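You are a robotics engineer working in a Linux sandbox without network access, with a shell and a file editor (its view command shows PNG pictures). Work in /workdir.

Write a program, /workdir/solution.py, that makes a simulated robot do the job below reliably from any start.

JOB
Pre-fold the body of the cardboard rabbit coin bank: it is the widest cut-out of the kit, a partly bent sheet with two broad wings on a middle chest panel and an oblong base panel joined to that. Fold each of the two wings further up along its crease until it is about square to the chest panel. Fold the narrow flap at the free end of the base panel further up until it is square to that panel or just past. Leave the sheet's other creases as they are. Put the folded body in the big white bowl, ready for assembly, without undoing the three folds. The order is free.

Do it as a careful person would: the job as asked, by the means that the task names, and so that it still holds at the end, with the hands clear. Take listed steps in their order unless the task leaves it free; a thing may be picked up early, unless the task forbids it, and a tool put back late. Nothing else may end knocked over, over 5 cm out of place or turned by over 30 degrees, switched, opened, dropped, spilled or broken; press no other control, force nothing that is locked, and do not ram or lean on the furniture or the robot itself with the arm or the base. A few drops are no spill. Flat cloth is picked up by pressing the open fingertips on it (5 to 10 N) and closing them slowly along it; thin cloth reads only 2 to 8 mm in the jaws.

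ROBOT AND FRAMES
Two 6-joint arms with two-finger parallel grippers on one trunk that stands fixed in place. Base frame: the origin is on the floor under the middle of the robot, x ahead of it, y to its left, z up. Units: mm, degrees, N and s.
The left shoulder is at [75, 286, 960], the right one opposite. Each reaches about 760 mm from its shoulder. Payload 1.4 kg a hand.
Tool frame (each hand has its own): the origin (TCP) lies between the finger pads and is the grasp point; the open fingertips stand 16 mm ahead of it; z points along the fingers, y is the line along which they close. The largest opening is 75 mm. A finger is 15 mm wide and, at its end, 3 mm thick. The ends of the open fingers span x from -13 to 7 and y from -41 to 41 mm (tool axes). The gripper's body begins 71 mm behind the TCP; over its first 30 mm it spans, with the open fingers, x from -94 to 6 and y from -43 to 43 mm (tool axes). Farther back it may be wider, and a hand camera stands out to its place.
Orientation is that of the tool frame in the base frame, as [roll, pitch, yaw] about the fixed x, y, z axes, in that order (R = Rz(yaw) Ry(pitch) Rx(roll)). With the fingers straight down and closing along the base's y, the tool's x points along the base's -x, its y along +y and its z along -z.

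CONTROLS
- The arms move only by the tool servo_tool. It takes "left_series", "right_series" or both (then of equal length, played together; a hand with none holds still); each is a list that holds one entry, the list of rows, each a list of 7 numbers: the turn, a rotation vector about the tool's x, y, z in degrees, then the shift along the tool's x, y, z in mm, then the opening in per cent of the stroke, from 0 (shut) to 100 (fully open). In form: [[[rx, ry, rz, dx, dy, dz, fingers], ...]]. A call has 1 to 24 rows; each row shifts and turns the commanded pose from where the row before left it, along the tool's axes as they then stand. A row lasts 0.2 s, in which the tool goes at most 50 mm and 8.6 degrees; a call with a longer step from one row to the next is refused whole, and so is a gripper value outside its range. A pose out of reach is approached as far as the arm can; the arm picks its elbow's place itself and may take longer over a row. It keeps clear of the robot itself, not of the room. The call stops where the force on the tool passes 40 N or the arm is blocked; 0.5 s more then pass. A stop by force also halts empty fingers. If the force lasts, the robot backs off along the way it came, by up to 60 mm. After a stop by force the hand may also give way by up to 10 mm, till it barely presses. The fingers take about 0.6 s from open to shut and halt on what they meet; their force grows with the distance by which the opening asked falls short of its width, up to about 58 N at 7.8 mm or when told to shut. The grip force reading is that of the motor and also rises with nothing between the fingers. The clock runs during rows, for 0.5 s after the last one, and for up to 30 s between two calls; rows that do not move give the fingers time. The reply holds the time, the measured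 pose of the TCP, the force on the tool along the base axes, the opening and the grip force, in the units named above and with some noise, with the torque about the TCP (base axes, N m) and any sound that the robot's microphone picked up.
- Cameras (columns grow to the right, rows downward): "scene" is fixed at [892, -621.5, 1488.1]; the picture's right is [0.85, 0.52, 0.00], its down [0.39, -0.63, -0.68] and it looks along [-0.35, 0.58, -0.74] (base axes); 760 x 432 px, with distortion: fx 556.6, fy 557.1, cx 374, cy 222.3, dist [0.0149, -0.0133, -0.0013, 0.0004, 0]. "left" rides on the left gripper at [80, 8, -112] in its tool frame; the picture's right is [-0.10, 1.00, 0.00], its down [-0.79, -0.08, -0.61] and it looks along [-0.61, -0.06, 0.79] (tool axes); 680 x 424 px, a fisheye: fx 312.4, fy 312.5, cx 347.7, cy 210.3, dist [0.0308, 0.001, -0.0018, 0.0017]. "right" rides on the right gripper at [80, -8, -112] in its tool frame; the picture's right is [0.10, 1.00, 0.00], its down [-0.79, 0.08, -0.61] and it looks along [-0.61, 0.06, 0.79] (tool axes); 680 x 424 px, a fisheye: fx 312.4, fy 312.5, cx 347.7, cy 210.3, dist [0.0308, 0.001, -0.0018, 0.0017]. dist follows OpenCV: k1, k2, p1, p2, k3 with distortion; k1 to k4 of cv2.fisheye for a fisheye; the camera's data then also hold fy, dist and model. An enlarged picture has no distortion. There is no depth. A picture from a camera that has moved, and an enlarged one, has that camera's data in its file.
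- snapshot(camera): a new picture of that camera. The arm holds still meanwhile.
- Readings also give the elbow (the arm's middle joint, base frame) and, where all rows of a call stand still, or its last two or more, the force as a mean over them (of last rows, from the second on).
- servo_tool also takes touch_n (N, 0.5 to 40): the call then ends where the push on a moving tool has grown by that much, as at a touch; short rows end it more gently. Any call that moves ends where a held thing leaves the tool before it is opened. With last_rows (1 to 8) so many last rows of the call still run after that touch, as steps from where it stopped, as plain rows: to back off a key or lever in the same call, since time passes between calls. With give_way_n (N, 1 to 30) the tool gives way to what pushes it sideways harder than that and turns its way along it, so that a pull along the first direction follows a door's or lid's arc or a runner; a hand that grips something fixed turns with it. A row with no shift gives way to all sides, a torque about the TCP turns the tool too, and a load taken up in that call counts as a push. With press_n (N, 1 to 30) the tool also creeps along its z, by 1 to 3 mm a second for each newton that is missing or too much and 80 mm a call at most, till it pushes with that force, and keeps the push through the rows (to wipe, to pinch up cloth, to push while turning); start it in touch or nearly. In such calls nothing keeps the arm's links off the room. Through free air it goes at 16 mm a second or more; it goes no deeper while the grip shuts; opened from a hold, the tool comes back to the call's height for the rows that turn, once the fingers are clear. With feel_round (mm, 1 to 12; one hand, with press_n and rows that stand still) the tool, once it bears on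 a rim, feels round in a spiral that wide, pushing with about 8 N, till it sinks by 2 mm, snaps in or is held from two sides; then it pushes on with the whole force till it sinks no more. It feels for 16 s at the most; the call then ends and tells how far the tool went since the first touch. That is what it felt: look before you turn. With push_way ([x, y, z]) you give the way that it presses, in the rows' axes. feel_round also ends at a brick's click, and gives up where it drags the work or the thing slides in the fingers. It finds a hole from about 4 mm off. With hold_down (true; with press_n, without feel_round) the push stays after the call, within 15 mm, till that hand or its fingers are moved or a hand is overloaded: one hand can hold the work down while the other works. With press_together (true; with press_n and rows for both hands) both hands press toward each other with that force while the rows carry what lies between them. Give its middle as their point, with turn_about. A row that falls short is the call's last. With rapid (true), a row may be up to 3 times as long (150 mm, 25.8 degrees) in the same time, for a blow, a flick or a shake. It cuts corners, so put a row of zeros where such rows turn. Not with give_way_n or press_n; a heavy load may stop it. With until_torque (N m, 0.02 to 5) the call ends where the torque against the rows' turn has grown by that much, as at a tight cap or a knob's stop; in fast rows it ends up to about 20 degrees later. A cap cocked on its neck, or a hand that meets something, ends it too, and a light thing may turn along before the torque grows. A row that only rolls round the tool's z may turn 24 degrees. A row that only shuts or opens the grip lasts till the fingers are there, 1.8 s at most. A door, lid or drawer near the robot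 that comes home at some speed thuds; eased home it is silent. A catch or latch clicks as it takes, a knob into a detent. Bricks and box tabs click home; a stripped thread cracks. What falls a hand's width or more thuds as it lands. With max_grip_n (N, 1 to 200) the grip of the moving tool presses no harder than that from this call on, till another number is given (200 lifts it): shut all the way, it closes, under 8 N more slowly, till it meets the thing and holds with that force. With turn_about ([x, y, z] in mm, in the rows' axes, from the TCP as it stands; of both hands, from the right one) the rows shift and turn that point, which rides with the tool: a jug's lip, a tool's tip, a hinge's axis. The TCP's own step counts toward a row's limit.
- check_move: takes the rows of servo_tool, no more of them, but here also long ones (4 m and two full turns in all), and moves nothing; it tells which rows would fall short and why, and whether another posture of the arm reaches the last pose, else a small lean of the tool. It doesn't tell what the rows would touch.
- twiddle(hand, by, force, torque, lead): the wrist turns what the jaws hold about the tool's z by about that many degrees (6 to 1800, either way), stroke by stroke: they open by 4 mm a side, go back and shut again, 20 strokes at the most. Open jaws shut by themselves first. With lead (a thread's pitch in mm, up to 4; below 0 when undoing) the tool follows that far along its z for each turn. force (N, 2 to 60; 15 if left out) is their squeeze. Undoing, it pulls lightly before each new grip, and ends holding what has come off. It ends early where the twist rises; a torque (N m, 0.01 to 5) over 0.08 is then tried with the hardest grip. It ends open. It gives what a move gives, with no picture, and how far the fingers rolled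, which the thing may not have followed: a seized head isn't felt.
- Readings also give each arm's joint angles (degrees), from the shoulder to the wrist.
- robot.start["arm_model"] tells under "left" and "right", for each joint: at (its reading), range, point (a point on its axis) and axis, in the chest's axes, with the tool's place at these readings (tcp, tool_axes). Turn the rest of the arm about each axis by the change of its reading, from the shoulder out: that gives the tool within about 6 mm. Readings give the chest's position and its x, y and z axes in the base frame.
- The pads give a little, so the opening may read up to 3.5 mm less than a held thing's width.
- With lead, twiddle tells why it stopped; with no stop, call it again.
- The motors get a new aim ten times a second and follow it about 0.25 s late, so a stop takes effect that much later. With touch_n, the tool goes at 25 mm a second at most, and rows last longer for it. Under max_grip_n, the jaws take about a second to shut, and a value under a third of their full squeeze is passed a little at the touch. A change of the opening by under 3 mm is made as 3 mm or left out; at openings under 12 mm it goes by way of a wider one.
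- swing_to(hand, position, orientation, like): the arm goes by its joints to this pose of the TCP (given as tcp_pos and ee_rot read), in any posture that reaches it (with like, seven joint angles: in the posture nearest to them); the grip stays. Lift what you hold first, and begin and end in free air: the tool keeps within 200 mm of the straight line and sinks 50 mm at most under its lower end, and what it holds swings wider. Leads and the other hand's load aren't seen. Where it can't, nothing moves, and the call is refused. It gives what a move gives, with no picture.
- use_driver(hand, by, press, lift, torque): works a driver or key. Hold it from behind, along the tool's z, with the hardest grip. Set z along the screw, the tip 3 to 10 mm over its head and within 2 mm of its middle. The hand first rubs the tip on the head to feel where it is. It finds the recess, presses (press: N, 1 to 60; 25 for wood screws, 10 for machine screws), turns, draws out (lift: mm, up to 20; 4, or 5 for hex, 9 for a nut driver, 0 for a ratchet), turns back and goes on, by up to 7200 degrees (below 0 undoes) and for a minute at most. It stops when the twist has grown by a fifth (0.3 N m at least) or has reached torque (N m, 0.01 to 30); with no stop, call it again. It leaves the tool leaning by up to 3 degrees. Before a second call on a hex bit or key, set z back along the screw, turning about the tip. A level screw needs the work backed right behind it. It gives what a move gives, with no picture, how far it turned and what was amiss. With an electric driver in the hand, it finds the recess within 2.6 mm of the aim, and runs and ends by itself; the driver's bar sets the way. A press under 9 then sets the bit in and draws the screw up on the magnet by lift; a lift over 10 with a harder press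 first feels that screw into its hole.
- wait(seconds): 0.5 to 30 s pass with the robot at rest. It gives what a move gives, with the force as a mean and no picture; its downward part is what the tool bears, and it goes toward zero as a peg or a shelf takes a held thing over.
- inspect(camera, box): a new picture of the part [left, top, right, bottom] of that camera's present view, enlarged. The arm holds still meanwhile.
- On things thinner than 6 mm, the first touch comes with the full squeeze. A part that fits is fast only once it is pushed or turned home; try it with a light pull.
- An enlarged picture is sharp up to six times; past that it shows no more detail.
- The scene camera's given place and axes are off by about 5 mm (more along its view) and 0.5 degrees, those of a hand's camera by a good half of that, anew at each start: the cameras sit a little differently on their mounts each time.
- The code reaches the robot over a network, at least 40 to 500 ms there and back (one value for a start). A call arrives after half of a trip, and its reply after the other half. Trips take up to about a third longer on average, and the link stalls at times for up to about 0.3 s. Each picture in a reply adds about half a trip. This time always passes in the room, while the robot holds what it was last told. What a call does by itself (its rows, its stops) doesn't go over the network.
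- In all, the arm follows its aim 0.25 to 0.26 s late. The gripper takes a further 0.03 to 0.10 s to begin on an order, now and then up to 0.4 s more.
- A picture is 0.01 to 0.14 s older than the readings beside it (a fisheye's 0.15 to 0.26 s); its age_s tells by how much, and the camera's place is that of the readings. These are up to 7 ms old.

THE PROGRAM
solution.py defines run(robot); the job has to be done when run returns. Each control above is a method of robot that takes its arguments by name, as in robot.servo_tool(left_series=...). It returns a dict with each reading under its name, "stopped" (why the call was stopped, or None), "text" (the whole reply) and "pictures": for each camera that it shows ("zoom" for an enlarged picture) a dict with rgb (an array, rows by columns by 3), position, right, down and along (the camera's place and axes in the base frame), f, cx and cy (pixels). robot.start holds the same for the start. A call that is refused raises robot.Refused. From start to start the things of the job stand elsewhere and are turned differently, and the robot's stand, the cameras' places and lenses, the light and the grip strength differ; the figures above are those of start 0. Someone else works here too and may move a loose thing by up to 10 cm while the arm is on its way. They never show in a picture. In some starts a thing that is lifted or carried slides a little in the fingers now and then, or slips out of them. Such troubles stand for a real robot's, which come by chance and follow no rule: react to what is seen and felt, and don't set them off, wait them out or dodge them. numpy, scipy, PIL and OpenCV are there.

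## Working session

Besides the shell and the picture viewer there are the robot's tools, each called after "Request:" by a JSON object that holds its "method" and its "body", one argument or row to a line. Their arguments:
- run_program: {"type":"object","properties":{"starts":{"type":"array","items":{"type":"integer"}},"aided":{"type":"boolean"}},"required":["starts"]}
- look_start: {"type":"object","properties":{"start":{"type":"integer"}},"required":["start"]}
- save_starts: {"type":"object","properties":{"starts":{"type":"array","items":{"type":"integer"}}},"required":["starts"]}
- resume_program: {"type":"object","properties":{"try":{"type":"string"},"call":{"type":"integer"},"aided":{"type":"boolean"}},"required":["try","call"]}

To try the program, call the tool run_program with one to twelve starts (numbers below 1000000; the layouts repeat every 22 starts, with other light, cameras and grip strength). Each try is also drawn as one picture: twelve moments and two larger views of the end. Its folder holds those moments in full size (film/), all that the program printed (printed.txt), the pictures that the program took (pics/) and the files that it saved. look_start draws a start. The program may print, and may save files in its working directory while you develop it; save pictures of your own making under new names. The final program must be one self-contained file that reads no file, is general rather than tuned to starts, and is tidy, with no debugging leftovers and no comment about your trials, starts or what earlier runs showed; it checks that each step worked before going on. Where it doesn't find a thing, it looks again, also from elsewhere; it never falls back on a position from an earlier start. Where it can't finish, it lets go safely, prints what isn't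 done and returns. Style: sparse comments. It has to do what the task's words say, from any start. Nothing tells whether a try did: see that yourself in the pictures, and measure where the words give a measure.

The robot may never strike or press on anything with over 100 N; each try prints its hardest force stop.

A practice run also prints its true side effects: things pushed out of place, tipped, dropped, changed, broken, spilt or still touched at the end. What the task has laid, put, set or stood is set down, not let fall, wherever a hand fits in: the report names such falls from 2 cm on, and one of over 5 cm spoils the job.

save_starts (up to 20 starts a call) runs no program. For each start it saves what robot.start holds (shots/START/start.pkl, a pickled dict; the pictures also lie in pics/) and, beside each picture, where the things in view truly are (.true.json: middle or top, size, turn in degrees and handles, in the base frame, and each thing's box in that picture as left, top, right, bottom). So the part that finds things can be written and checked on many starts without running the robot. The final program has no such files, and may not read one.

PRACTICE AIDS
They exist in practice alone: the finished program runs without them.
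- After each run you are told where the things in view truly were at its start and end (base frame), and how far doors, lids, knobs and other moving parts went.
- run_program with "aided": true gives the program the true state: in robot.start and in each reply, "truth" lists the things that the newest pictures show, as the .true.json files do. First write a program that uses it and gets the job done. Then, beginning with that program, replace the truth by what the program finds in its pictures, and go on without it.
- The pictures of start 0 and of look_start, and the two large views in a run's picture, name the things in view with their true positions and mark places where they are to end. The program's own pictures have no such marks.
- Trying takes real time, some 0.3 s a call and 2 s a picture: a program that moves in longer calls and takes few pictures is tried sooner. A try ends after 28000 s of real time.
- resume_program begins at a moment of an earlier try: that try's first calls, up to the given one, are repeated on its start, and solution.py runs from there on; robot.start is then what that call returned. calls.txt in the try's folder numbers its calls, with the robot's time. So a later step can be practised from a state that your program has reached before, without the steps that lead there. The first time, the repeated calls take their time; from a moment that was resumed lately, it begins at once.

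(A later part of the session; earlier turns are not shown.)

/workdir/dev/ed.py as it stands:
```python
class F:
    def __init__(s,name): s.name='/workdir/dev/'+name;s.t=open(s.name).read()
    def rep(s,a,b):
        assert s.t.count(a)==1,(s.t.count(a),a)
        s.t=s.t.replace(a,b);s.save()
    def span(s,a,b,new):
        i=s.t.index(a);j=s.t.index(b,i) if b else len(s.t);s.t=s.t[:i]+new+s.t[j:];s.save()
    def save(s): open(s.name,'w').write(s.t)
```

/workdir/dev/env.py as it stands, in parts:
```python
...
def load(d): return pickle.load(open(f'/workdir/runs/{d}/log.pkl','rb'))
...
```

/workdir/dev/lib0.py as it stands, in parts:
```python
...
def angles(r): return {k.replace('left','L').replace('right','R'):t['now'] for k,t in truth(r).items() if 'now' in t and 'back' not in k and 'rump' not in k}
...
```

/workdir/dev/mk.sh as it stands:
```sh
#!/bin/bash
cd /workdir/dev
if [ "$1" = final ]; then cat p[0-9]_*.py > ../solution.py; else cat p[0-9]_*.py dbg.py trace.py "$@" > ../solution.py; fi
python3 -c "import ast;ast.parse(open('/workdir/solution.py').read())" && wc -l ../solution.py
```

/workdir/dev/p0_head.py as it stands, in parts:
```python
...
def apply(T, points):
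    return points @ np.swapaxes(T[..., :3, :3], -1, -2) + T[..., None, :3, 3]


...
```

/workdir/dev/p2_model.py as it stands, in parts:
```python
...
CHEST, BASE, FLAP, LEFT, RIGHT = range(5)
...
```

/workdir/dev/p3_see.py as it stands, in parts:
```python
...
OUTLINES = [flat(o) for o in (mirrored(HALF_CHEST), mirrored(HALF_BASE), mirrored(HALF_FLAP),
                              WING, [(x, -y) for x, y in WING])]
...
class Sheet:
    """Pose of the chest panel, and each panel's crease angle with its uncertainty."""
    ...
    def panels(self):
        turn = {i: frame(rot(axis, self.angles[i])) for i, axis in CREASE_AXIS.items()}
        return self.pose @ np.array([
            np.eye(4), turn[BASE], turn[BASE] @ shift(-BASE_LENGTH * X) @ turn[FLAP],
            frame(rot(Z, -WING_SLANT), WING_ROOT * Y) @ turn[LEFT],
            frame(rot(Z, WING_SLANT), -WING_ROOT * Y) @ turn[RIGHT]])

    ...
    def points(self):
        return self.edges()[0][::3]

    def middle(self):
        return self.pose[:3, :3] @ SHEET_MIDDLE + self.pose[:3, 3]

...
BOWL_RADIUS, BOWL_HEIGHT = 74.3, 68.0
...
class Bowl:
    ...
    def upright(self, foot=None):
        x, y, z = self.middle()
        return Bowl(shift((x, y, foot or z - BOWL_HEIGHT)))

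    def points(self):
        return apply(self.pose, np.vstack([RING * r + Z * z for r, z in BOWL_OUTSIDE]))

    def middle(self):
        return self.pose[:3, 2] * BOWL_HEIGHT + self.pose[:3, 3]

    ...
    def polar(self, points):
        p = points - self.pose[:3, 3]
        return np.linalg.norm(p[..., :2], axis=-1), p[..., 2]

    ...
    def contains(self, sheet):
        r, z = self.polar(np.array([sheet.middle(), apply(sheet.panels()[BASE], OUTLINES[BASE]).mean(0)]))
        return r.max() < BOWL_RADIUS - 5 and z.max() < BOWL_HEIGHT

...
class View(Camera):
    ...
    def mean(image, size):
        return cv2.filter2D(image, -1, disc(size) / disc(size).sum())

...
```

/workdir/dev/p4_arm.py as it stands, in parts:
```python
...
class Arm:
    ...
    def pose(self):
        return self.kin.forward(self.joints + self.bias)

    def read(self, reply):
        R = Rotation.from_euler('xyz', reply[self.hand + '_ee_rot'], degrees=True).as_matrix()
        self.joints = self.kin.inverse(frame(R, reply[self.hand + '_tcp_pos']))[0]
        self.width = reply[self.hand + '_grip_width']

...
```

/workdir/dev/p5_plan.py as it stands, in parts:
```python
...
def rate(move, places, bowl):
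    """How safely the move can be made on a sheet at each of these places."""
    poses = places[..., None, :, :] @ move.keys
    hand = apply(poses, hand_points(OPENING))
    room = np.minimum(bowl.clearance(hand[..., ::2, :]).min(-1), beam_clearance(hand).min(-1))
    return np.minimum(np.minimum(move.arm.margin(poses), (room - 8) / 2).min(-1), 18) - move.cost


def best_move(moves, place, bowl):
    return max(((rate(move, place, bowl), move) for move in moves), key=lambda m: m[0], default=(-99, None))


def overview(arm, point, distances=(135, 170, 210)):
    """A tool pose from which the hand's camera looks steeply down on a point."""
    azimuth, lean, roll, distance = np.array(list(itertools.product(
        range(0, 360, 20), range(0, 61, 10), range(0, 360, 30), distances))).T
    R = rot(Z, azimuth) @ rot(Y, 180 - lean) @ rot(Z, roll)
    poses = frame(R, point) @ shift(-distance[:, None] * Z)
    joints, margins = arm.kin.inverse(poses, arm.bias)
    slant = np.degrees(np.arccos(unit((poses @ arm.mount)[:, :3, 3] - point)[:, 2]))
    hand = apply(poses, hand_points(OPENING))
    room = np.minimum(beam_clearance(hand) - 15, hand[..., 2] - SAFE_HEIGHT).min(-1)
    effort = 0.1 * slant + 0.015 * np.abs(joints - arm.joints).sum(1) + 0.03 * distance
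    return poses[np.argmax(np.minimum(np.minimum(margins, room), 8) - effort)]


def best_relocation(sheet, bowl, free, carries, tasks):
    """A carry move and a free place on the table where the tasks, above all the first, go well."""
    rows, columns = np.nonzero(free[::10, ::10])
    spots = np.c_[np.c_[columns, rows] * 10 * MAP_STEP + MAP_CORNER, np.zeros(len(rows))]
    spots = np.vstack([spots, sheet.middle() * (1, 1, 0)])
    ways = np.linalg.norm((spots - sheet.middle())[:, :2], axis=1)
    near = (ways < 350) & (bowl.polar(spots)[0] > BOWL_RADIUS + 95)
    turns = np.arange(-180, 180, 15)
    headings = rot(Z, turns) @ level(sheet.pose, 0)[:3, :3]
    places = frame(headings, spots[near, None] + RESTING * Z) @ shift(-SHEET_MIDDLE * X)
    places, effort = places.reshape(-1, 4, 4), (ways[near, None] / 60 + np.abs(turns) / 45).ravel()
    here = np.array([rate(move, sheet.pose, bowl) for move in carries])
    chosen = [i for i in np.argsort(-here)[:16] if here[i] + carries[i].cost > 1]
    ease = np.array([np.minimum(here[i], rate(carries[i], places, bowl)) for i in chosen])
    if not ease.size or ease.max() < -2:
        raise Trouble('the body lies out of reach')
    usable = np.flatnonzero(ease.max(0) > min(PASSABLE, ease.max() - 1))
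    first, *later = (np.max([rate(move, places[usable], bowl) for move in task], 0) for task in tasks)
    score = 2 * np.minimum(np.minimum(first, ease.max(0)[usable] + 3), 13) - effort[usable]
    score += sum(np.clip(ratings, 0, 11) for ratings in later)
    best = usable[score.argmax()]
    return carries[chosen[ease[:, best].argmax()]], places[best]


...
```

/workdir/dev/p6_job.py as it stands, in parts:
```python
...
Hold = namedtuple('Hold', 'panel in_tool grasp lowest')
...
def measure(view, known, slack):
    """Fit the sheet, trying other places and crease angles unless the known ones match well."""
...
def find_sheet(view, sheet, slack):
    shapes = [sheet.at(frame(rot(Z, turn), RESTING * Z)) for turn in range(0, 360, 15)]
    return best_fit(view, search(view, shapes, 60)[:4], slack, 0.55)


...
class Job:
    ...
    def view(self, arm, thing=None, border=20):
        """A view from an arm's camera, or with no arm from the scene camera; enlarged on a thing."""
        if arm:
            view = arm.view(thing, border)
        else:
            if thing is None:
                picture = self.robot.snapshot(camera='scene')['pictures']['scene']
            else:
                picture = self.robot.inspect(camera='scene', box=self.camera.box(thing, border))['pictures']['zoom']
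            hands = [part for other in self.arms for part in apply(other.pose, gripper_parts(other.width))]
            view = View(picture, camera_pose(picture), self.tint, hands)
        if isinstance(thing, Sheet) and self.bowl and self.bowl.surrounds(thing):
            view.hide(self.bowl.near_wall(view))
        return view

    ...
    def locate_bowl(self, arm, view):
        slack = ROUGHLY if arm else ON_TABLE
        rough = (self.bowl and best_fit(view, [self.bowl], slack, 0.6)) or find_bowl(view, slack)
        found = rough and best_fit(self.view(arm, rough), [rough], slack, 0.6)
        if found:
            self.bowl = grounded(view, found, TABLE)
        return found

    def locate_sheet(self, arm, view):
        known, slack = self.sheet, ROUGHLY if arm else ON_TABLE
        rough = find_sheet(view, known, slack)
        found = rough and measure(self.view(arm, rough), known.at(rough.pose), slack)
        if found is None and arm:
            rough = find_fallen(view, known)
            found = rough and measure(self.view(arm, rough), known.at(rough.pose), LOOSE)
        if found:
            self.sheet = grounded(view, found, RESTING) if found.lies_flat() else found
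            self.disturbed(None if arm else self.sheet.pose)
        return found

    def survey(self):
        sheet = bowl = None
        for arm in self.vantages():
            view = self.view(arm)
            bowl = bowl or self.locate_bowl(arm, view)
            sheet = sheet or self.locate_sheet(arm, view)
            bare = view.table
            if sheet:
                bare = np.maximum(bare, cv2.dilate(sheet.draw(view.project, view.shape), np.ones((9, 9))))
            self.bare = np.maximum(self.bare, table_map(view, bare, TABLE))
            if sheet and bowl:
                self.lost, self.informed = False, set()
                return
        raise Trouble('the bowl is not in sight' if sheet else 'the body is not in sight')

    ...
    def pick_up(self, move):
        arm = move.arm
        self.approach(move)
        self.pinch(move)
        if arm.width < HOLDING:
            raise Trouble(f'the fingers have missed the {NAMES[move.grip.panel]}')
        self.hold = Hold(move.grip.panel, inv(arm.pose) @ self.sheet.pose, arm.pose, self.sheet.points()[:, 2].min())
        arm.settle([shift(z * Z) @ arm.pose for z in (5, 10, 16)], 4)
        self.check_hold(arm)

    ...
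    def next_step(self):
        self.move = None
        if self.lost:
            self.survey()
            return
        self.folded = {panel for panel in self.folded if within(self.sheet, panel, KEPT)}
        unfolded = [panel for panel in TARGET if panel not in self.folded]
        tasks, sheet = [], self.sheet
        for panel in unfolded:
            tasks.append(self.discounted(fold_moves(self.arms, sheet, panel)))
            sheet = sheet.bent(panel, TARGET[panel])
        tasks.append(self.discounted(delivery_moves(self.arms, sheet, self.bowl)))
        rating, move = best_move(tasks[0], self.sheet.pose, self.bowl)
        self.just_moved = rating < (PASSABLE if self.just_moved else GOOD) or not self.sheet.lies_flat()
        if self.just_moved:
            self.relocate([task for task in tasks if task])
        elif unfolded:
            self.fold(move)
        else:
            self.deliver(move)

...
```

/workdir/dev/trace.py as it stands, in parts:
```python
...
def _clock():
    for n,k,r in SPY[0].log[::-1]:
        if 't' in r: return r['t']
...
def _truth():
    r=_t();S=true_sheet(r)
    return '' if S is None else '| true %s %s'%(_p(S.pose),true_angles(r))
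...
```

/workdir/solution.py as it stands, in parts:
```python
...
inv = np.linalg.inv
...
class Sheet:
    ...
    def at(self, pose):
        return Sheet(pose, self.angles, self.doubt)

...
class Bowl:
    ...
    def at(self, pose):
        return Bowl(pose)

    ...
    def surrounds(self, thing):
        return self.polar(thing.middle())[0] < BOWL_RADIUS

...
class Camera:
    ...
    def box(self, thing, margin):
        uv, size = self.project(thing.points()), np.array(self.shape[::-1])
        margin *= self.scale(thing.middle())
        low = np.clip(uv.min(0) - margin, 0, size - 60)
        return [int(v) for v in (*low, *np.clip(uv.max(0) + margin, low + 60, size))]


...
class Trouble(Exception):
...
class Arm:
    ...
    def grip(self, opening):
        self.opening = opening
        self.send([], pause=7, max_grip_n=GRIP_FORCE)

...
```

```bash
cd /workdir/dev; cat env.py | head -40; cat > seat.py <<'E'
exec(open('/workdir/dev/env.py').read())
for d in sorted(f for p in sys.argv[1:] for f in glob.glob('/workdir/runs/'+p)):
    try: L=load(d.split('/')[-1])
    except Exception as e: continue
    F=L[-1][2].get('fits',[])
    B=[f for f in F if f[2]=='Bowl' and f[8]>.45]
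    S=[f for f in F if f[2]=='Sheet']
    if not B or not S: continue
    bi=B[-1][0];b=max([f for f in B if f[0]==bi],key=lambda f:f[8]);si=S[-1][0];s=max([f for f in S if f[0]==si],key=lambda f:f[8])
    bowl=Bowl(b[6]).upright();sheet=Sheet(s[6],s[7])
    r,z=bowl.polar(np.array([sheet.middle(), apply(sheet.panels()[BASE], OUTLINES[BASE]).mean(0)]))
    R,Zz=bowl.polar(sheet.points())
    print(d.split('/')[-1],'%.2f'%s[8],r,z,'max r %.0f top %.0f'%(R.max(),Zz.max()),'tilt %.0f'%np.degrees(np.arccos(sheet.pose[2,2])),sheet.angles[1:])
E
python3 seat.py '01[5-9]*'
```

```text
import pickle,glob,sys,time,json
for f in sorted(glob.glob('/workdir/dev/p[0-9]_*.py'))+['/workdir/dev/dbg.py']: exec(compile(open(f).read(),f,'exec'))
def load(d): return pickle.load(open(f'/workdir/runs/{d}/log.pkl','rb'))
def zooms(d):
    L=load(d);tint={c:table_tint(p) for c,p in L[0][2]['pictures'].items()}
    for i,(n,k,r) in enumerate(L):
        if n=='inspect': yield i,k['camera'],View(r['pictures']['zoom'],tint[k['camera']]),r
def tile(ims,cols=4,w=390,out='/workdir/pics/a.png'):
    res=[]
    for im in ims:
        s=w/max(im.shape[:2]);im=cv2.resize(im,None,fx=s,fy=s,interpolation=cv2.INTER_AREA);c=np.zeros((w,w,3),np.uint8);c[:min(w,im.shape[0]),:min(w,im.shape[1])]=im[:w,:w];res.append(c)
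    while len(res)%cols: res.append(res[0]*0)
    cv2.imwrite(out,np.vstack([np.hstack(res[i:i+cols]) for i in range(0,len(res),cols)]))
def replay(d):
    """yield (call, view, start thing, fitted thing, share, length) for each logged fit"""
    L=load(d);views={}
    for i,cam,kind,p0,a0,d0,p1,a1,share,length,(tint,bl) in L[-1][2]['fits']:
        j=i
        while not L[j][2].get('pictures'): j-=1
        if j not in views: views={j:View(list(L[j][2]['pictures'].values())[0],cam,tint,bl)}
        mk=(lambda p,a:Sheet(p,a,d0)) if kind=='Sheet' else (lambda p,a:Bowl(p))
        yield j,views[j],mk(p0,a0),mk(p1,a1),share,length
def show(d,calls,cols=4,w=390):
    ims=[];seen=set()
    for j,v,a,b,s,l in replay(d):
        if j in calls and (j,type(b)) not in seen:
            seen.add((j,type(b)));im=overlay(v,b);cv2.putText(im,'#%d %.2f'%(j,s),(5,25),0,.9,(0,255,255),2);ims.append(im)
    tile(ims,cols,w)
def run_dir(n): return sorted(glob.glob('/workdir/runs/%03d_*'%n))
016_start1004 1.00 [ 9.7 15.2] [45.9 30. ] max r 71 top 101 tilt 20 [ 11.6 100.   83.2  87.2]
016_start22 0.97 [11.7 40.2] [48.2 49.5] max r 73 top 91 tilt 17 [11.1 93.8 85.9 85.6]
016_start25 0.96 [ 9.5 17.3] [46.5 30.6] max r 70 top 101 tilt 20 [12.  97.9 85.7 87.9]
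016_start32 1.00 [12.3 11.3] [44.2 26.6] max r 72 top 98 tilt 25 [13.6 98.5 88.6 86.9]
016_start33 0.98 [10.  16.3] [44.6 30.3] max r 72 top 100 tilt 19 [12.9 97.9 86.8 88.5]
016_start50017 0.97 [ 5.9 20.6] [44.9 32.2] max r 69 top 97 tilt 11 [10.6 97.9 86.  88.6]
017_start101 0.93 [ 2.4 25.9] [42.2 35.7] max r 66 top 92 tilt 2 [14.  99.  87.4 88.8]
017_start102 0.95 [ 9.1 38. ] [48.8 49. ] max r 70 top 94 tilt 17 [ 9.6 98.5 90.3 90.9]
017_start103 0.88 [10.  14.9] [47.3 32.2] max r 72 top 103 tilt 20 [13.  98.  90.3 86.6]
017_start104 0.89 [ 4.  22.9] [45.3 34.2] max r 68 top 97 tilt 9 [12.4 98.6 85.2 84.7]
017_start105 0.98 [ 9.7 16. ] [44.8 29.7] max r 71 top 101 tilt 20 [12.9 99.4 86.5 86.2]
017_start106 0.98 [10.4 16.4] [47.6 31.1] max r 71 top 102 tilt 21 [11.2 98.3 89.2 87.6]
017_start107 0.98 [ 4.8 21.6] [47.4 34.3] max r 68 top 100 tilt 11 [ 9.4 99.6 84.6 83.5]
017_start108 0.86 [ 6.  20.5] [45.7 33.5] max r 69 top 99 tilt 11 [11.3 99.9 87.5 88.7]
018_start201 0.98 [14.2 11.9] [34.7 13.4] max r 69 top 93 tilt 37 [ 13.8 100.6  87.   89.5]
018_start202 0.77 [ 2.3 27.9] [42.5 39.6] max r 63 top 92 tilt 4 [19.4 95.  87.7 83.2]
018_start203 0.97 [ 4.3 33.1] [48.5 44.2] max r 67 top 96 tilt 7 [10.1 99.1 86.2 85.2]
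018_start204 0.97 [10.8 35.6] [46.4 53.5] max r 68 top 82 tilt 31 [ 8.6 98.6 85.2 90.5]
019_start202 1.00 [32.6 58.3] [60.6 73.7] max r 84 top 101 tilt 43 [ 8.2 96.  88.7 86.9]
019_start205 0.93 [ 5.5 21.1] [45.1 33. ] max r 69 top 97 tilt 10 [11.4 97.5 85.3 84.1]
019_start206 0.95 [15.9 36.9] [43.2 42.3] max r 70 top 97 tilt 26 [15.7 97.8 87.9 85.3]
019_start207 0.97 [ 5.2 22. ] [43.6 31.6] max r 68 top 96 tilt 12 [12.9 97.8 87.3 86.1]
```

```bash
cd /workdir/dev; python3 - <<'E'
from ed import F
f=F('p3_see.py')
f.rep("return r.max() < BOWL_RADIUS - 5 and z.max() < BOWL_HEIGHT","return r.max() < BOWL_RADIUS - 20 and z.max() < BOWL_HEIGHT - 5")
f=F('p6_job.py')
f.rep("bowl = bowl or self.locate_bowl(arm, view)","bowl = self.locate_bowl(arm, view) or bowl")
E
cat > creep.py <<'E'


_run2=_run
def _run(robot):
    _run2(robot)
    robot.snapshot(camera='scene');print('END0',_clock(),_truth())
    for _ in range(2): robot.wait(seconds=30)
    robot.snapshot(camera='scene');print('END60',_clock(),_truth())
E
./mk.sh inj.py creep.py
```

```text
1510 ../solution.py
```

Request:
{"method": "run_program", "body": {
  "starts": [202,209],
  "aided": true
}}

```text
start 202: the program ran to its end; ended at 751 s after 415 calls; force stops 0; side effects: none; picture: runs/020_start202/film.png
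truly, at the start (base frame, mm): base end flap middle [326.0, 0.0, 772.0], turned to 45.0 degrees (shut 0.0, open 98.0); left side panel middle [413.0, 39.0, 777.0], turned to 44.9 degrees (shut 0.0, open 82.0); right side panel middle [413.0, -39.0, 777.0], turned to 45.0 degrees (shut 0.0, open 82.0); cardboard body sheet middle [353.0, 0.0, 764.0], turned -90.0 degrees; sponge bowl middle [580.0, -100.0, 794.0], turned -90.0 degrees; left rear flap middle [412.0, 63.0, 799.0], turned to -0.0 degrees (shut 0.0, open 94.0); left floor flap middle [384.0, 51.0, 780.0], turned to 3.0 degrees (shut 0.0, open 109.0); right rear flap middle [412.0, -63.0, 799.0], turned to 2.0 degrees (shut 0.0, open 94.0); left base tab middle [355.0, 37.0, 764.0], turned to -0.0 degrees (shut 0.0, open 109.0); right floor flap middle [384.0, -52.0, 780.0], turned to 2.0 degrees (shut 0.0, open 109.0); left top flap middle [437.0, 45.0, 790.0], turned to -0.0 degrees (shut 0.0, open 85.0); right base tab middle [355.0, -37.0, 764.0], turned to 5.0 degrees (shut 0.0, open 109.0); right top flap middle [437.0, -45.0, 790.0], turned to -0.0 degrees (shut 0.0, open 85.0); rump panel middle [450.0, -255.0, 769.0], turned to 33.0 degrees (shut 0.0, open 29.0); chest panel middle [403.0, 0.0, 761.0], turned to 7.9 degrees (shut 0.0, open 99.0); right neck tab middle [441.0, -18.0, 766.0], turned to -0.0 degrees (shut 0.0, open 75.0)
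truly, at the end (base frame, mm): base end flap middle [555.0, -136.0, 795.0], turned to 93.0 degrees (shut 0.0, open 98.0); left side panel middle [578.0, -64.0, 824.0], turned to 85.6 degrees (shut 0.0, open 82.0); right side panel middle [613.0, -94.0, 828.0], turned to 98.0 degrees (shut 0.0, open 82.0); cardboard body sheet middle [571.0, -117.0, 793.0], turned -40.0 degrees; sponge bowl middle [580.0, -100.0, 794.0], turned -91.0 degrees; cardboard offcut middle [441.0, 460.0, 761.0], turned -20.0 degrees; cardboard tail middle [461.0, -394.0, 761.0], turned -86.0 degrees; cardboard carrot middle [473.0, -427.0, 761.0], turned 114.0 degrees; cardboard offcut middle [488.0, 521.0, 761.0], turned 60.0 degrees; rump panel middle [450.0, -255.0, 769.0], turned to 33.0 degrees (shut 0.0, open 29.0); right shoulder flap middle [512.0, -411.0, 761.0], turned to -0.0 degrees (shut 0.0, open -108.0); tail slit lip middle [453.0, -255.0, 767.0], turned to -0.0 degrees (shut 0.0, open 92.0); right whisker flap middle [540.0, -386.0, 784.0], turned to 76.0 degrees (shut 0.0, open 80.0); right back tab middle [480.0, -283.0, 764.0], turned to 48.0 degrees (shut 0.0, open 85.0); right cheek panel middle [541.0, -350.0, 786.0], turned to 90.0 degrees (shut 0.0, open 90.0); left shoulder flap middle [523.0, -379.0, 761.0], turned to 0.0 degrees (shut 0.0, open -108.0)
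truly, parts that move: base end flap turns from 0 (shut) to 98 (open) degrees: 45 at the start, 45 to 98.9 on the way, 93 at the end; left side panel turns from 0 (shut) to 82 (open) degrees: 44.9 at the start, 43.2 to 98.8 on the way, 85.6 at the end; right side panel turns from 0 (shut) to 82 (open) degrees: 45 at the start, 42.7 to 107.9 on the way, 98 at the end; left rear flap turns from 0 (shut) to 94 (open) degrees: -0 at the start, -0 to -0 on the way, -0 at the end; left floor flap turns from 0 (shut) to 109 (open) degrees: 3 at the start, 0.9 to 15 on the way, 9.9 at the end; right rear flap turns from 0 (shut) to 94 (open) degrees: 2 at the start, 2 to 170 on the way, 163.2 at the end; left base tab turns from 0 (shut) to 109 (open) degrees: -0 at the start, -0 to 1.6 on the way, 0.3 at the end; right floor flap turns from 0 (shut) to 109 (open) degrees: 2 at the start, -31.8 to 5.4 on the way, -15.6 at the end
DROP 50 0.8 | true [526. -68.  69.] [  2.1   7.6 -30.6] F94.2 L91.0 R85.9 C3.9 [right floor flap -0.3]
TROUBLE #134 injected slip 
DROP 62 0.0 | true [477. -27.   1.] [-0.  -0.  38.9] F94.1 L83.4 R76.9 C7.8 [right rear flap 88.9] [right top flap 7.7] [left floor flap 13.3]
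DROP 90 1.1 | true [495. -43.  68.] [ 3.3 -7.9 -2.5] F93.5 L85.7 R84.8 C5.3 [right rear flap 165.6] [right floor flap -26.9] [left floor flap 11.2]
TROUBLE #233 injected slip 
TROUBLE #273 a fold has opened on the way 
TROUBLE #359 a fold has opened on the way 
The body is folded and lies in the bowl.
END0 687.1 | true [586. -98.  36.] [  3.2 -19.2  51.1] F93.0 L85.6 R98.0 C11.5 [right top flap 3.8] [right rear flap 163.2] [left floor flap 9.9] [right floor flap -15.6]
END60 750.4 | true [586. -98.  36.] [  3.2 -19.2  51.1] F93.0 L85.6 R98.0 C11.5 [right top flap 3.8] [right rear flap 163.2] [left floor flap 9.9] [right floor flap -15.6]
END #415 t 750.4 cpu 74  | true [586. -98.  36.] [  3.2 -19.2  51.1] F93.0 L85.6 R98.0 C11.5 [right top flap 3.8] [right rear flap 163.2] [left floor flap 9.9] [right floor flap -15.6]

start 209: the program ran to its end; ended at 370 s after 161 calls; force stops 0; side effects: none; picture: runs/020_start209/film.png
truly, at the start (base frame, mm): base end flap middle [476.0, -100.0, 772.0], turned to 45.0 degrees (shut 0.0, open 98.0); left side panel middle [563.0, -61.0, 777.0], turned to 44.9 degrees (shut 0.0, open 82.0); right side panel middle [563.0, -139.0, 777.0], turned to 45.0 degrees (shut 0.0, open 82.0); cardboard body sheet middle [503.0, -100.0, 764.0], turned -90.0 degrees; sponge bowl middle [730.0, -200.0, 794.0], turned -90.0 degrees; right floor flap middle [534.0, -152.0, 780.0], turned to 2.0 degrees (shut 0.0, open 109.0); right rear flap middle [562.0, -163.0, 799.0], turned to 2.0 degrees (shut 0.0, open 94.0); left floor flap middle [534.0, -49.0, 780.0], turned to 3.0 degrees (shut 0.0, open 109.0); left rear flap middle [562.0, -37.0, 799.0], turned to -0.0 degrees (shut 0.0, open 94.0); chest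 panel middle [553.0, -100.0, 761.0], turned to 7.9 degrees (shut 0.0, open 99.0); right top flap middle [587.0, -145.0, 790.0], turned to -0.0 degrees (shut 0.0, open 85.0); left top flap middle [587.0, -55.0, 790.0], turned to -0.0 degrees (shut 0.0, open 85.0); rump panel middle [600.0, -355.0, 769.0], turned to 33.0 degrees (shut 0.0, open 29.0)
truly, at the end (base frame, mm): base end flap middle [693.0, -232.0, 803.0], turned to 98.8 degrees (shut 0.0, open 98.0); left side panel middle [734.0, -164.0, 820.0], turned to 85.5 degrees (shut 0.0, open 82.0); right side panel middle [766.0, -203.0, 822.0], turned to 86.2 degrees (shut 0.0, open 82.0); cardboard body sheet middle [711.0, -218.0, 796.0], turned -50.0 degrees; sponge bowl middle [730.0, -200.0, 794.0], turned -90.0 degrees; cardboard offcut middle [591.0, 360.0, 761.0], turned -20.0 degrees; cardboard offcut middle [638.0, 421.0, 761.0], turned 60.0 degrees; cardboard offcut middle [620.0, 300.0, 761.0], turned -140.0 degrees; rump panel middle [600.0, -355.0, 769.0], turned to 33.0 degrees (shut 0.0, open 29.0); cardboard offcut middle [603.0, 230.0, 761.0], turned -70.0 degrees; cardboard tail middle [611.0, -494.0, 761.0], turned -86.0 degrees; right back tab middle [630.0, -383.0, 764.0], turned to 48.0 degrees (shut 0.0, open 85.0); cardboard back strip with ears middle [630.0, -360.0, 761.0], turned -100.0 degrees; left back tab middle [637.0, -339.0, 765.0], turned to 62.0 degrees (shut 0.0, open 85.0); cardboard carrot middle [622.0, -528.0, 761.0], turned 114.0 degrees
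truly, parts that move: base end flap turns from 0 (shut) to 98 (open) degrees: 45 at the start, 45 to 102.6 on the way, 98.8 at the end; left side panel turns from 0 (shut) to 82 (open) degrees: 44.9 at the start, 44.3 to 94.9 on the way, 85.5 at the end; right side panel turns from 0 (shut) to 82 (open) degrees: 45 at the start, 44.1 to 94.9 on the way, 86.2 at the end; right floor flap turns from 0 (shut) to 109 (open) degrees: 2 at the start, -1 to 2.5 on the way, -0.3 at the end; right rear flap turns from 0 (shut) to 94 (open) degrees: 2 at the start, 2 to 2 on the way, 2 at the end; left floor flap turns from 0 (shut) to 109 (open) degrees: 3 at the start, 0.7 to 4.7 on the way, 4.6 at the end; left rear flap turns from 0 (shut) to 94 (open) degrees: -0 at the start, -0 to -0 on the way, -0 at the end; chest panel turns from 0 (shut) to 99 (open) degrees: 7.9 at the start, 4.6 to 10.6 on the way, 10.6 at the end
The body is folded and lies in the bowl.
END0 306.8 | true [ 730. -202.   35.] [ 0.5 -8.2 39.8] F98.8 L85.5 R86.2 C10.6 [right floor flap -0.3]
END60 369.1 | true [ 730. -202.   35.] [ 0.5 -8.2 39.8] F98.8 L85.5 R86.2 C10.6 [right floor flap -0.3]
END #161 t 369.1 cpu 23  | true [ 730. -202.   35.] [ 0.5 -8.2 39.8] F98.8 L85.5 R86.2 C10.6 [right floor flap -0.3]
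```

```bash
cd /workdir/dev; awk '/DELIVER/{f=1} f' ../runs/020_start202/trace.txt | sed -E 's/ \+- \[[^]]*\]//; s/ b \[[^]]*\]//; s/  +/ /g; s/\[ /[/g' | cut -c1-260 | head -60
```

```text
#119 DELIVER t 203.1 right right wing lean -30 flip 1 rating 15.5 [2.8 8.6 9.1]
#119 PICK_UP t 203.1 right right wing lean -30 flip 1 rating 15.5 [2.8 8.6 9.1]
#121 look 1.00/582 d1.8 [403.7 -35.3 0.9] [-0.5 0.3 -29.6] [3.7 95.8 91.9 88.2] | true [409. -32. 1.] [-0. 0. -29.9] F94.5 L91.5 R88.1 C3.8 [right floor flap -0.5] [left floor flap 5.1]
#122 watch 1.00/458 [574.5 -95.5 828. ] | true [580. -100. 828.] rel [171. -68. 67.]
#124 look 1.00/538 d0.8 [404.2 -35.1 0.3] [-0.4 0.2 -29.6] [3.9 95.9 91.6 88.1] | true [409. -32. 1.] [-0. 0. -29.9] F94.5 L91.5 R88.1 C3.8 [right floor flap -0.5] [left floor flap 5.1]
#126 look 1.00/476 d0.4 [403.8 -35.1 0.2] [-0.4 0.2 -29.7] [4. 95.9 91.3 88.2] | true [409. -32. 1.] [-0. 0. -29.9] F94.5 L91.5 R88.1 C3.8 [right floor flap -0.5]
#127 pinched w 0.8 miss [-0.5 0.2 0.2] | true [409. -32. 1.] [-0. 0. -29.4] F94.5 L91.4 R88.6 C4.0 [right floor flap -0.2]
#129 hold 0.99/472 w 0.8 [402.9 -35.4 14. ] [-2.7 0.3 -29.2] [4.4 95.9 90.8 86.1] | true [407. -33. 14.] [-2.3 0.6 -29.4] F94.4 L91.3 R86.3 C4.2 [right floor flap -0.2]
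#130 watch 1.00/458 [574.5 -95.5 828. ] | true [580. -100. 828.] rel [173. -67. 54.]
#131 before drop | true [526. -73. 97.] [-0.6 0.2 -29.9] F94.3 L91.1 R85.4 C4.7 [right floor flap -0.2]
DROP 50 0.8 | true [526. -68. 69.] [2.1 7.6 -30.6] F94.2 L91.0 R85.9 C3.9 [right floor flap -0.3]
TROUBLE #134 injected slip 
#135 hold 0.22/96 (46 best 1.00/538) 0.33/180 w 0.8 [522.6 -71. 67.2] [2.4 7.5 -30.5] [4.1 95.9 90.4 89.1] | true [526. -68. 69.] [2.1 7.6 -30.6] F94.2 L91.0 R85.8 C3.9 [right floor flap -0.3]
#136 before drop | true [504. -31. 111.] [78.3 11.1 -44.8] F94.1 L82.0 R72.8 C9.4 [right rear flap 93.8] [right floor flap 4.5] [right top flap 9.4] [left floor flap 15.0]
DROP 62 0.0 | true [477. -27. 1.] [-0. -0. 38.9] F94.1 L83.4 R76.9 C7.8 [right rear flap 88.9] [right top flap 7.7] [left floor flap 13.3]
#146 locate None 1.00/458 (29 best 1.00/458) 0.69/306 [473.8 -22.2 8.1] [0.1 0.3 38.3] [0. 0.6 98.6 86. 76.9] | true [477. -27. 1.] [-0. -0. 38.9] F94.1 L83.4 R76.9 C7.8 [right rear flap 88.9] [left floor flap 13.3] [right top flap 7.7]
#146 survey [470. -25. 0.9] [0. 0. 38.3] [0.6 98.6 86. 76.9] [574.3 -95.5 828. ] | true [477. -27. 1.] [-0. -0. 38.9] F94.1 L83.4 R76.9 C7.8 [right rear flap 88.9] [left floor flap 13.3] [right top flap 7.7]
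#146 PICK_UP t 245.3 left left wing lean -15 flip -1 rating 14.6 [2.8 8.6 9.1]
#149 look 0.91/530 (23 best 0.91/534) 0.79/410 d1.7 [468.5 -25.3 0.3] [-0.8 0.4 38.6] [1.9 99.1 83.8 77. ] | true [477. -27. 1.] [-0. -0. 38.9] F94.1 L83.4 R76.9 C7.8 [right rear flap 88.9] [right top flap 7.7] [left floor flap 13.3]
#151 look 0.88/472 (23 best 0.93/578) 0.83/438 d4.6 [472.5 -23.1 0.3] [-0.7 1.6 38. ] [5.1 99.2 83. 76.9] | true [477. -27. 1.] [-0. -0. 38.9] F94.1 L83.4 R76.9 C7.8 [left floor flap 13.3] [right rear flap 88.9] [right top flap 7.7]
#152 watch 1.00/458 [574.3 -95.5 828. ] | true [580. -100. 828.] rel [103. -73. 67.]
#154 look 0.93/488 (23 best 0.93/550) 0.81/408 d1.8 [472.9 -21.4 0.4] [-0.1 1.5 38.9] [6.4 99.2 83.1 76.7] | true [477. -27. 1.] [-0. -0. 38.9] F94.1 L83.4 R76.9 C7.8 [left floor flap 13.3] [right rear flap 88.9] [right top flap 7.7]
#159 look 0.94/436 d0.2 [472.8 -21.3 0.6] [-0. 0.5 39. ] [7.5 99.3 83.1 76.4] | true [477. -27. 1.] [-0. -0. 38.9] F94.1 L83.4 R76.9 C7.8 [left floor flap 13.3] [right top flap 7.7] [right rear flap 88.9]
#165 pinched w 1.1 miss [-1.4 -0.2 0.9] | true [477. -27. 1.] [-1.1 -0.4 39.3] F94.1 L83.8 R76.9 C7.8 [left floor flap 12.5] [right top flap 6.5] [right rear flap 88.6]
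#167 hold 0.92/390 w 1.1 [474.9 -22.8 15.2] [-2.2 -0.2 39.4] [8.1 99.3 84.7 76.4] | true [478. -28. 15.] [-1.1 -0.4 39.3] F94.1 L83.8 R77.0 C7.8 [left floor flap 12.2] [right top flap 5.7] [right rear flap 88.4]
#169 hold 0.92/412 w 1.1 [383.2 22.4 17.6] [0.6 0.2 38.5] [8.3 99.3 84.2 76.1] | true [390. 18. 19.] [0.6 0.2 38.5] F94.0 L83.8 R77.1 C7.7 [left floor flap 11.7] [right top flap 4.8] [right rear flap 88.1]
#174 look 0.94/522 d1.7 [380.9 22. -0.9] [-0.2 -0.1 38.2] [7.9 99.3 84.3 76.5] | true [387. 18. 1.] [-0. -0. 38.1] F93.9 L84.0 R77.3 C6.6 [left floor flap 11.3] [right rear flap 88.0] [right top flap 4.2]
#174 FOLD t 293.6 right right wing lean -15 flip 1 rating 13.7 [2.8 8.6 9.1]
#179 look 0.91/522 (23 best 0.92/582) 0.79/398 d5.8 [380.7 16.3 0.2] [0.1 -0.1 38.8] [7.9 99.3 84.1 77.1] | true [387. 18. 1.] [-0. -0. 38.1] F93.9 L84.0 R77.3 C6.6 [right rear flap 88.0] [right top flap 4.2] [left floor flap 11.3]
#181 look 0.87/476 (23 best 0.87/486) 0.75/390 d0.9 [380.3 15.8 0.8] [0.2 -0.1 38.7] [7.2 99.3 84.2 77.7] | true [387. 18. 1.] [-0. -0. 38.1] F93.9 L84.0 R77.3 C6.6 [right rear flap 88.0] [left floor flap 11.3] [right top flap 4.2]
#182 watch 1.00/458 [574.3 -95.5 828. ] | true [580. -100. 828.] rel [193. -118. 67.]
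#184 look 0.92/474 (23 best 0.94/548) 0.92/400 d0.8 [380.2 16.3 0.1] [0.7 -0.1 38.6] [7.1 99.3 83.7 77.9] | true [387. 18. 1.] [-0. -0. 38.1] F93.9 L84.0 R77.3 C6.6 [right rear flap 88.0] [right top flap 4.2] [left floor flap 11.3]
#186 look 0.95/376 d1.7 [379.1 17.7 0.3] [0.9 -0. 38.7] [7. 99.3 83.5 77.8] | true [387. 18. 1.] [-0. -0. 38.1] F93.9 L84.1 R77.0 C6.7 [right rear flap 91.9] [right top flap 4.2]
#188 pinched w 8.0 miss [0.8 -0.3 0.9] | true [387. 17. 2.] [1.6 0.6 39.7] F93.9 L84.3 R74.5 C6.7 [right rear flap 94.5] [right floor flap 5.4] [right top flap 4.2]
#198 look 0.87/454 (23 best 0.87/464) 0.86/442 d4.2 [376.1 20.5 1.4] [0.5 -0.2 39.7] [5.9 99.4 84.7 80.8] | true [383. 22. 1.] [-0. -0. 39.3] F93.8 L85.1 R79.8 C4.8 [right rear flap 98.6] [left floor flap 11.0] [right top flap 5.2]
#200 look 0.94/480 d0.9 [376.1 20.6 0.6] [0.6 -0.2 39.7] [5.8 99.4 84.5 80.9] | true [383. 22. 1.] [-0. -0. 39.3] F93.8 L85.1 R79.8 C4.8 [right rear flap 98.6] [right top flap 5.2] [left floor flap 11.0]
#203 look 0.94/406 d5.0 [376.5 25.6 0.4] [0.6 -0.1 39.5] [5.5 99.4 84.5 81.1] | true [385. 26. 1.] [-0. -0. 38.9] F93.8 L85.1 R79.7 C4.9 [right rear flap 116.7] [right top flap 5.1]
#205 look 0.93/392 (23 best 0.96/404) 0.95/352 d0.7 [376.3 26.2 0.7] [0.7 -0.1 39.5] [5.4 99.4 84.4 81.4] | true [385. 26. 1.] [-0. -0. 38.9] F93.8 L85.1 R79.7 C4.9 [right rear flap 116.7] [right top flap 5.1]
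#206 pinched w 7.2 miss [-0.9 -1.5 -0.4] | true [381. 30. 9.] [7.7 6.3 38.2] F93.8 L85.2 R78.5 C5.4 [right rear flap 127.7] [right top flap 7.7] [right floor flap 4.3]
#214 look 0.88/448 (23 best 0.88/456) 0.88/442 d6.2 [371.1 29.4 1.5] [0.2 0.2 38.7] [5.2 99.4 85.3 88. ] | true [378. 31. 1.] [-0. -0. 38.1] F93.7 L85.5 R87.6 C5.1 [right rear flap 125.3] [left floor flap 11.1] [right top flap 7.4]
#214 DELIVER t 361.8 right right wing lean -40 flip 1 rating 17.0 [2.8 8.6 20. ]
#214 PICK_UP t 361.8 right right wing lean -40 flip 1 rating 17.0 [2.8 8.6 20. ]
#216 look 0.98/608 d1.1 [371.8 29.2 0.7] [0.3 0.1 38.6] [4.8 99.3 85.2 88. ] | true [378. 31. 1.] [-0. -0. 38.1] F93.7 L85.5 R87.6 C5.1 [right rear flap 125.3] [right top flap 7.4] [left floor flap 11.1]
#217 watch 1.00/458 [574.3 -95.5 828. ] | true [580. -100. 828.] rel [202. -131. 67.]
#222 look 0.98/612 d0.9 [372. 29.2 1.5] [0.3 0.1 38.6] [4.7 99.3 85.2 88. ] | true [378. 31. 1.] [-0. -0. 38.1] F93.7 L85.5 R87.6 C5.1 [right rear flap 125.3] [right top flap 7.4] [left floor flap 11.1]
#225 look 0.92/552 (23 best 0.92/554) 0.92/540 d1.0 [371.4 28.5 1.6] [0.2 0.3 38.6] [4.9 99.2 85.4 88.3] | true [378. 31. 1.] [-0. -0. 38.1] F93.7 L85.5 R87.6 C5.1 [right rear flap 125.3] [right top flap 7.4]
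#226 pinched w 1.9 miss [-0.7 0.3 1.8] | true [378. 30. 1.] [-0.5 -0.2 39.7] F93.6 L85.5 R85.7 C5.4 [right rear flap 170.0] [right top flap 2.1] [right floor flap -31.8]
#228 hold 0.80/454 (46 best 0.89/482) 0.17/72 w 1.9 [370.8 30. 12.9] [-2.5 -2.4 40. ] [5.7 99.2 84.9 84.2] | true [378. 31. 12.] [-3.5 -2.4 39.8] F93.6 L85.6 R82.4 C5.6 [right rear flap 170.0] [right top flap 2.5] [right floor flap -30.9]
#229 watch 1.00/458 [574.3 -95.5 828. ] | true [580. -100. 828.] rel [202. -131. 56.]
#230 before drop | true [497. -46. 98.] [-1.1 -0. 0. ] F93.6 L85.7 R82.2 C5.9 [right rear flap 170.0] [right top flap 3.2] [right floor flap -29.3]
DROP 90 1.1 | true [495. -43. 68.] [3.3 -7.9 -2.5] F93.5 L85.7 R84.8 C5.3 [right rear flap 165.6] [right floor flap -26.9] [left floor flap 11.2]
TROUBLE #233 injected slip 
#234 hold 0.21/98 (46 best 0.41/252) 0.23/98 w 1.1 [491.2 -48. 95.2] [-0.1 0.4 0.1] [5.7 99.2 84.9 84.2] | true [495. -43. 68.] [3.3 -7.9 -2.5] F93.5 L85.7 R84.8 C5.3 [right rear flap 165.5] [right floor flap -26.9] [left floor flap 11.2]
#246 locate None 1.00/460 (29 best 1.00/460) 0.84/418 [368.3 28.6 -6.4] [0.5 -0.4 37.8] [0. 5. 95.4 85.5 85.1] | true [377. 29. 1.] [-0. -0. 37.7] F93.4 L85.8 R86.4 C5.4 [right rear flap 163.3] [right floor flap -26.7] [left floor flap 11.2]
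#246 survey [373.1 30.6 0.8] [0. 0. 37.8] [5. 95.4 85.5 85.1] [574.4 -95.5 828. ] | true [377. 29. 1.] [-0. -0. 37.7] F93.4 L85.8 R86.4 C5.4 [right rear flap 163.3] [right floor flap -26.7] [left floor flap 11.2]
#246 DELIVER t 412.8 right right wing lean -48 flip 1 rating 16.8 [2.8 8.6 20. ]
#246 PICK_UP t 412.8 right right wing lean -48 flip 1 rating 16.8 [2.8 8.6 20. ]
#249 look 0.89/498 (23 best 0.89/504) 0.80/494 d4.9 [371.7 25.9 0.7] [-0.1 0. 38.3] [5.2 95.1 86.1 85.8] | true [377. 29. 1.] [-0. -0. 37.7] F93.4 L85.8 R86.4 C5.4 [right rear flap 163.3] [right floor flap -26.7] [left floor flap 11.2]
#252 look 0.73/408 (23 best 0.78/370) 0.69/372 d0.7 [372.3 25.9 0.5] [0.4 -0. 38.1] [5. 95.1 85.8 45.5] | true [377. 29. 1.] [-0. -0. 37.7] F93.4 L85.8 R86.4 C5.4 [right floor flap -26.7] [right rear flap 163.3] [left floor flap 11.2]
#253 watch 1.00/458 [574.3 -95.5 828. ] | true [580. -100. 828.] rel [203. -129. 67.]
```

```bash
cd /workdir/dev; python3 - <<'E'
from ed import F
f=F('p6_job.py')
f.rep("""        rough = find_sheet(view, known, slack)
        found = rough and measure(self.view(arm, rough), known.at(rough.pose), slack)
        if found is None and arm:""","""        rough, found = find_sheet(view, known, slack), None
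        if rough and not (self.bowl and self.bowl.surrounds(rough)):
            found = measure(self.view(arm, rough), known.at(rough.pose), slack)
        if found is None and arm:""")
f.rep("""        rating, move = best_move(tasks[0], self.sheet.pose, self.bowl)
""","""        if not tasks[0]:
            raise Trouble('no grip suits the next step')
        rating, move = max(((rate(m, self.sheet.pose, self.bowl), m) for m in tasks[0]), key=lambda m: m[0])
""")
f=F('p5_plan.py')
f.span("def best_move(","def overview(","")
f.rep("""    ways = np.linalg.norm((spots - sheet.middle())[:, :2], axis=1)
    near = (ways < 350) & (bowl.polar(spots)[0] > BOWL_RADIUS + 95)
""","""    ways = np.linalg.norm((spots - sheet.middle())[:, :2], axis=1)
    near = (ways < 350) & (bowl.polar(spots)[0] > BOWL_RADIUS + 95)
    if not near.any():
        raise Trouble('there is no free place on the table')
""")
E
grep -n best_move *.py; ./mk.sh final; python3 -m pyflakes ../solution.py 2>&1 | head; awk 'length>112{print FILENAME": "FNR": "length}' ../solution.py
python3 - <<'E'
import ast,re
src=open('/workdir/solution.py').read();t=ast.parse(src)
names=set()
for n in ast.walk(t):
    if isinstance(n,(ast.FunctionDef,ast.ClassDef)): names.add(n.name)
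    elif isinstance(n,ast.Name) and isinstance(n.ctx,ast.Store): names.add(n.id)
    elif isinstance(n,ast.Attribute) and isinstance(n.ctx,ast.Store): names.add(n.attr)
    elif isinstance(n,ast.arg): names.add(n.arg)
print([n for n in names if len(re.findall(r'\b%s\b'%n,src))<2])
E
grep -n '#' ../solution.py
```

```text
t.py:9:    print(x,y,[len(t) for t in T],['%.0f %s'%(a,d(m)) for a,m in(best_move(t,S.pose,B) for t in T)],'%.1f'%(t1-t0))
t.py:13:    print('   ->',d(m),'%.0f %.0f'%(rate(m,S.pose,B),rate(m,P,B)),P[:2,3]-S.pose[:2,3],'%.0f'%rotvec(P[:3,:3])[2],['%.0f %s'%(a,d(m)) for a,m in(best_move(t,P,B) for t in T)],'%.1f'%(time.time()-t1))
t.py:14:    a,m=best_move(T[3],P,B);a,p=best_release(m.arm,F,m.keys[1],B);q=p;print('   release %.1f'%a,q[:3,3]-B.pose[:3,3],rotvec(q[:3,:3]))
1364 ../solution.py
python3.13: No module named pyflakes
../solution.py: 990: 116
../solution.py: 1211: 117
['CHEST']
63:# ---------------------------------------------------------------- kinematics
166:# ---------------------------------------------------------------- the sheet
168:# Sheet frame: origin in the middle of the crease between chest and base, x to the neck, z up.
298:# ---------------------------------------------------------------- the bowl
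380:# ---------------------------------------------------------------- seeing
581:# ---------------------------------------------------------------- the arms
583:FRICTION = np.array([0.2, 0.55, 0.35, 0.35, 0.35, 0.35])  # degrees by which each joint trails
584:GRIP_FORCE = 7  # low enough for the fingers to close slowly
747:# ---------------------------------------------------------------- planning
751:KEPT = {FLAP: (90, 106), LEFT: (80, 98), RIGHT: (80, 98)}  # the card creeps back by a few degrees
754:LEAST_PINCH = {FLAP: 62, LEFT: 0, RIGHT: 0}  # a steeper hand keeps the outer finger off the table
757:GOOD, PASSABLE = 7, 2.5  # ratings, in degrees to spare at the tightest joint
779:        else:  # the pads are centred on the wing, clear of the small flaps along its edges
903:# ---------------------------------------------------------------- the job
905:# Slack of a fit: mm along the table, mm in height, degrees of tilt, degrees of turn.
907:HOLDING = 0.15  # least opening that the fingers read with card between them
980:    # ---- looking
1112:    # ---- handling
1298:    # ---- choosing
```

```bash
cd /workdir/dev; python3 - <<'E'
from ed import F
f=F('p6_job.py')
f.rep("""                picture = self.robot.inspect(camera='scene', box=self.camera.box(thing, border))['pictures']['zoom']
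""","""                box = self.camera.box(thing, border)
                picture = self.robot.inspect(camera='scene', box=box)['pictures']['zoom']
""")
f.rep("""        self.hold = Hold(move.grip.panel, inv(arm.pose) @ self.sheet.pose, arm.pose, self.sheet.points()[:, 2].min())
""","""        lowest = self.sheet.points()[:, 2].min()
        self.hold = Hold(move.grip.panel, inv(arm.pose) @ self.sheet.pose, arm.pose, lowest)
""")
f=F('p5_plan.py')
f.rep("# the card creeps back by a few degrees","# handling costs a fold a few degrees")
E
./mk.sh final; cp ../solution.py bak/final_a.py
```

```text
1366 ../solution.py
```

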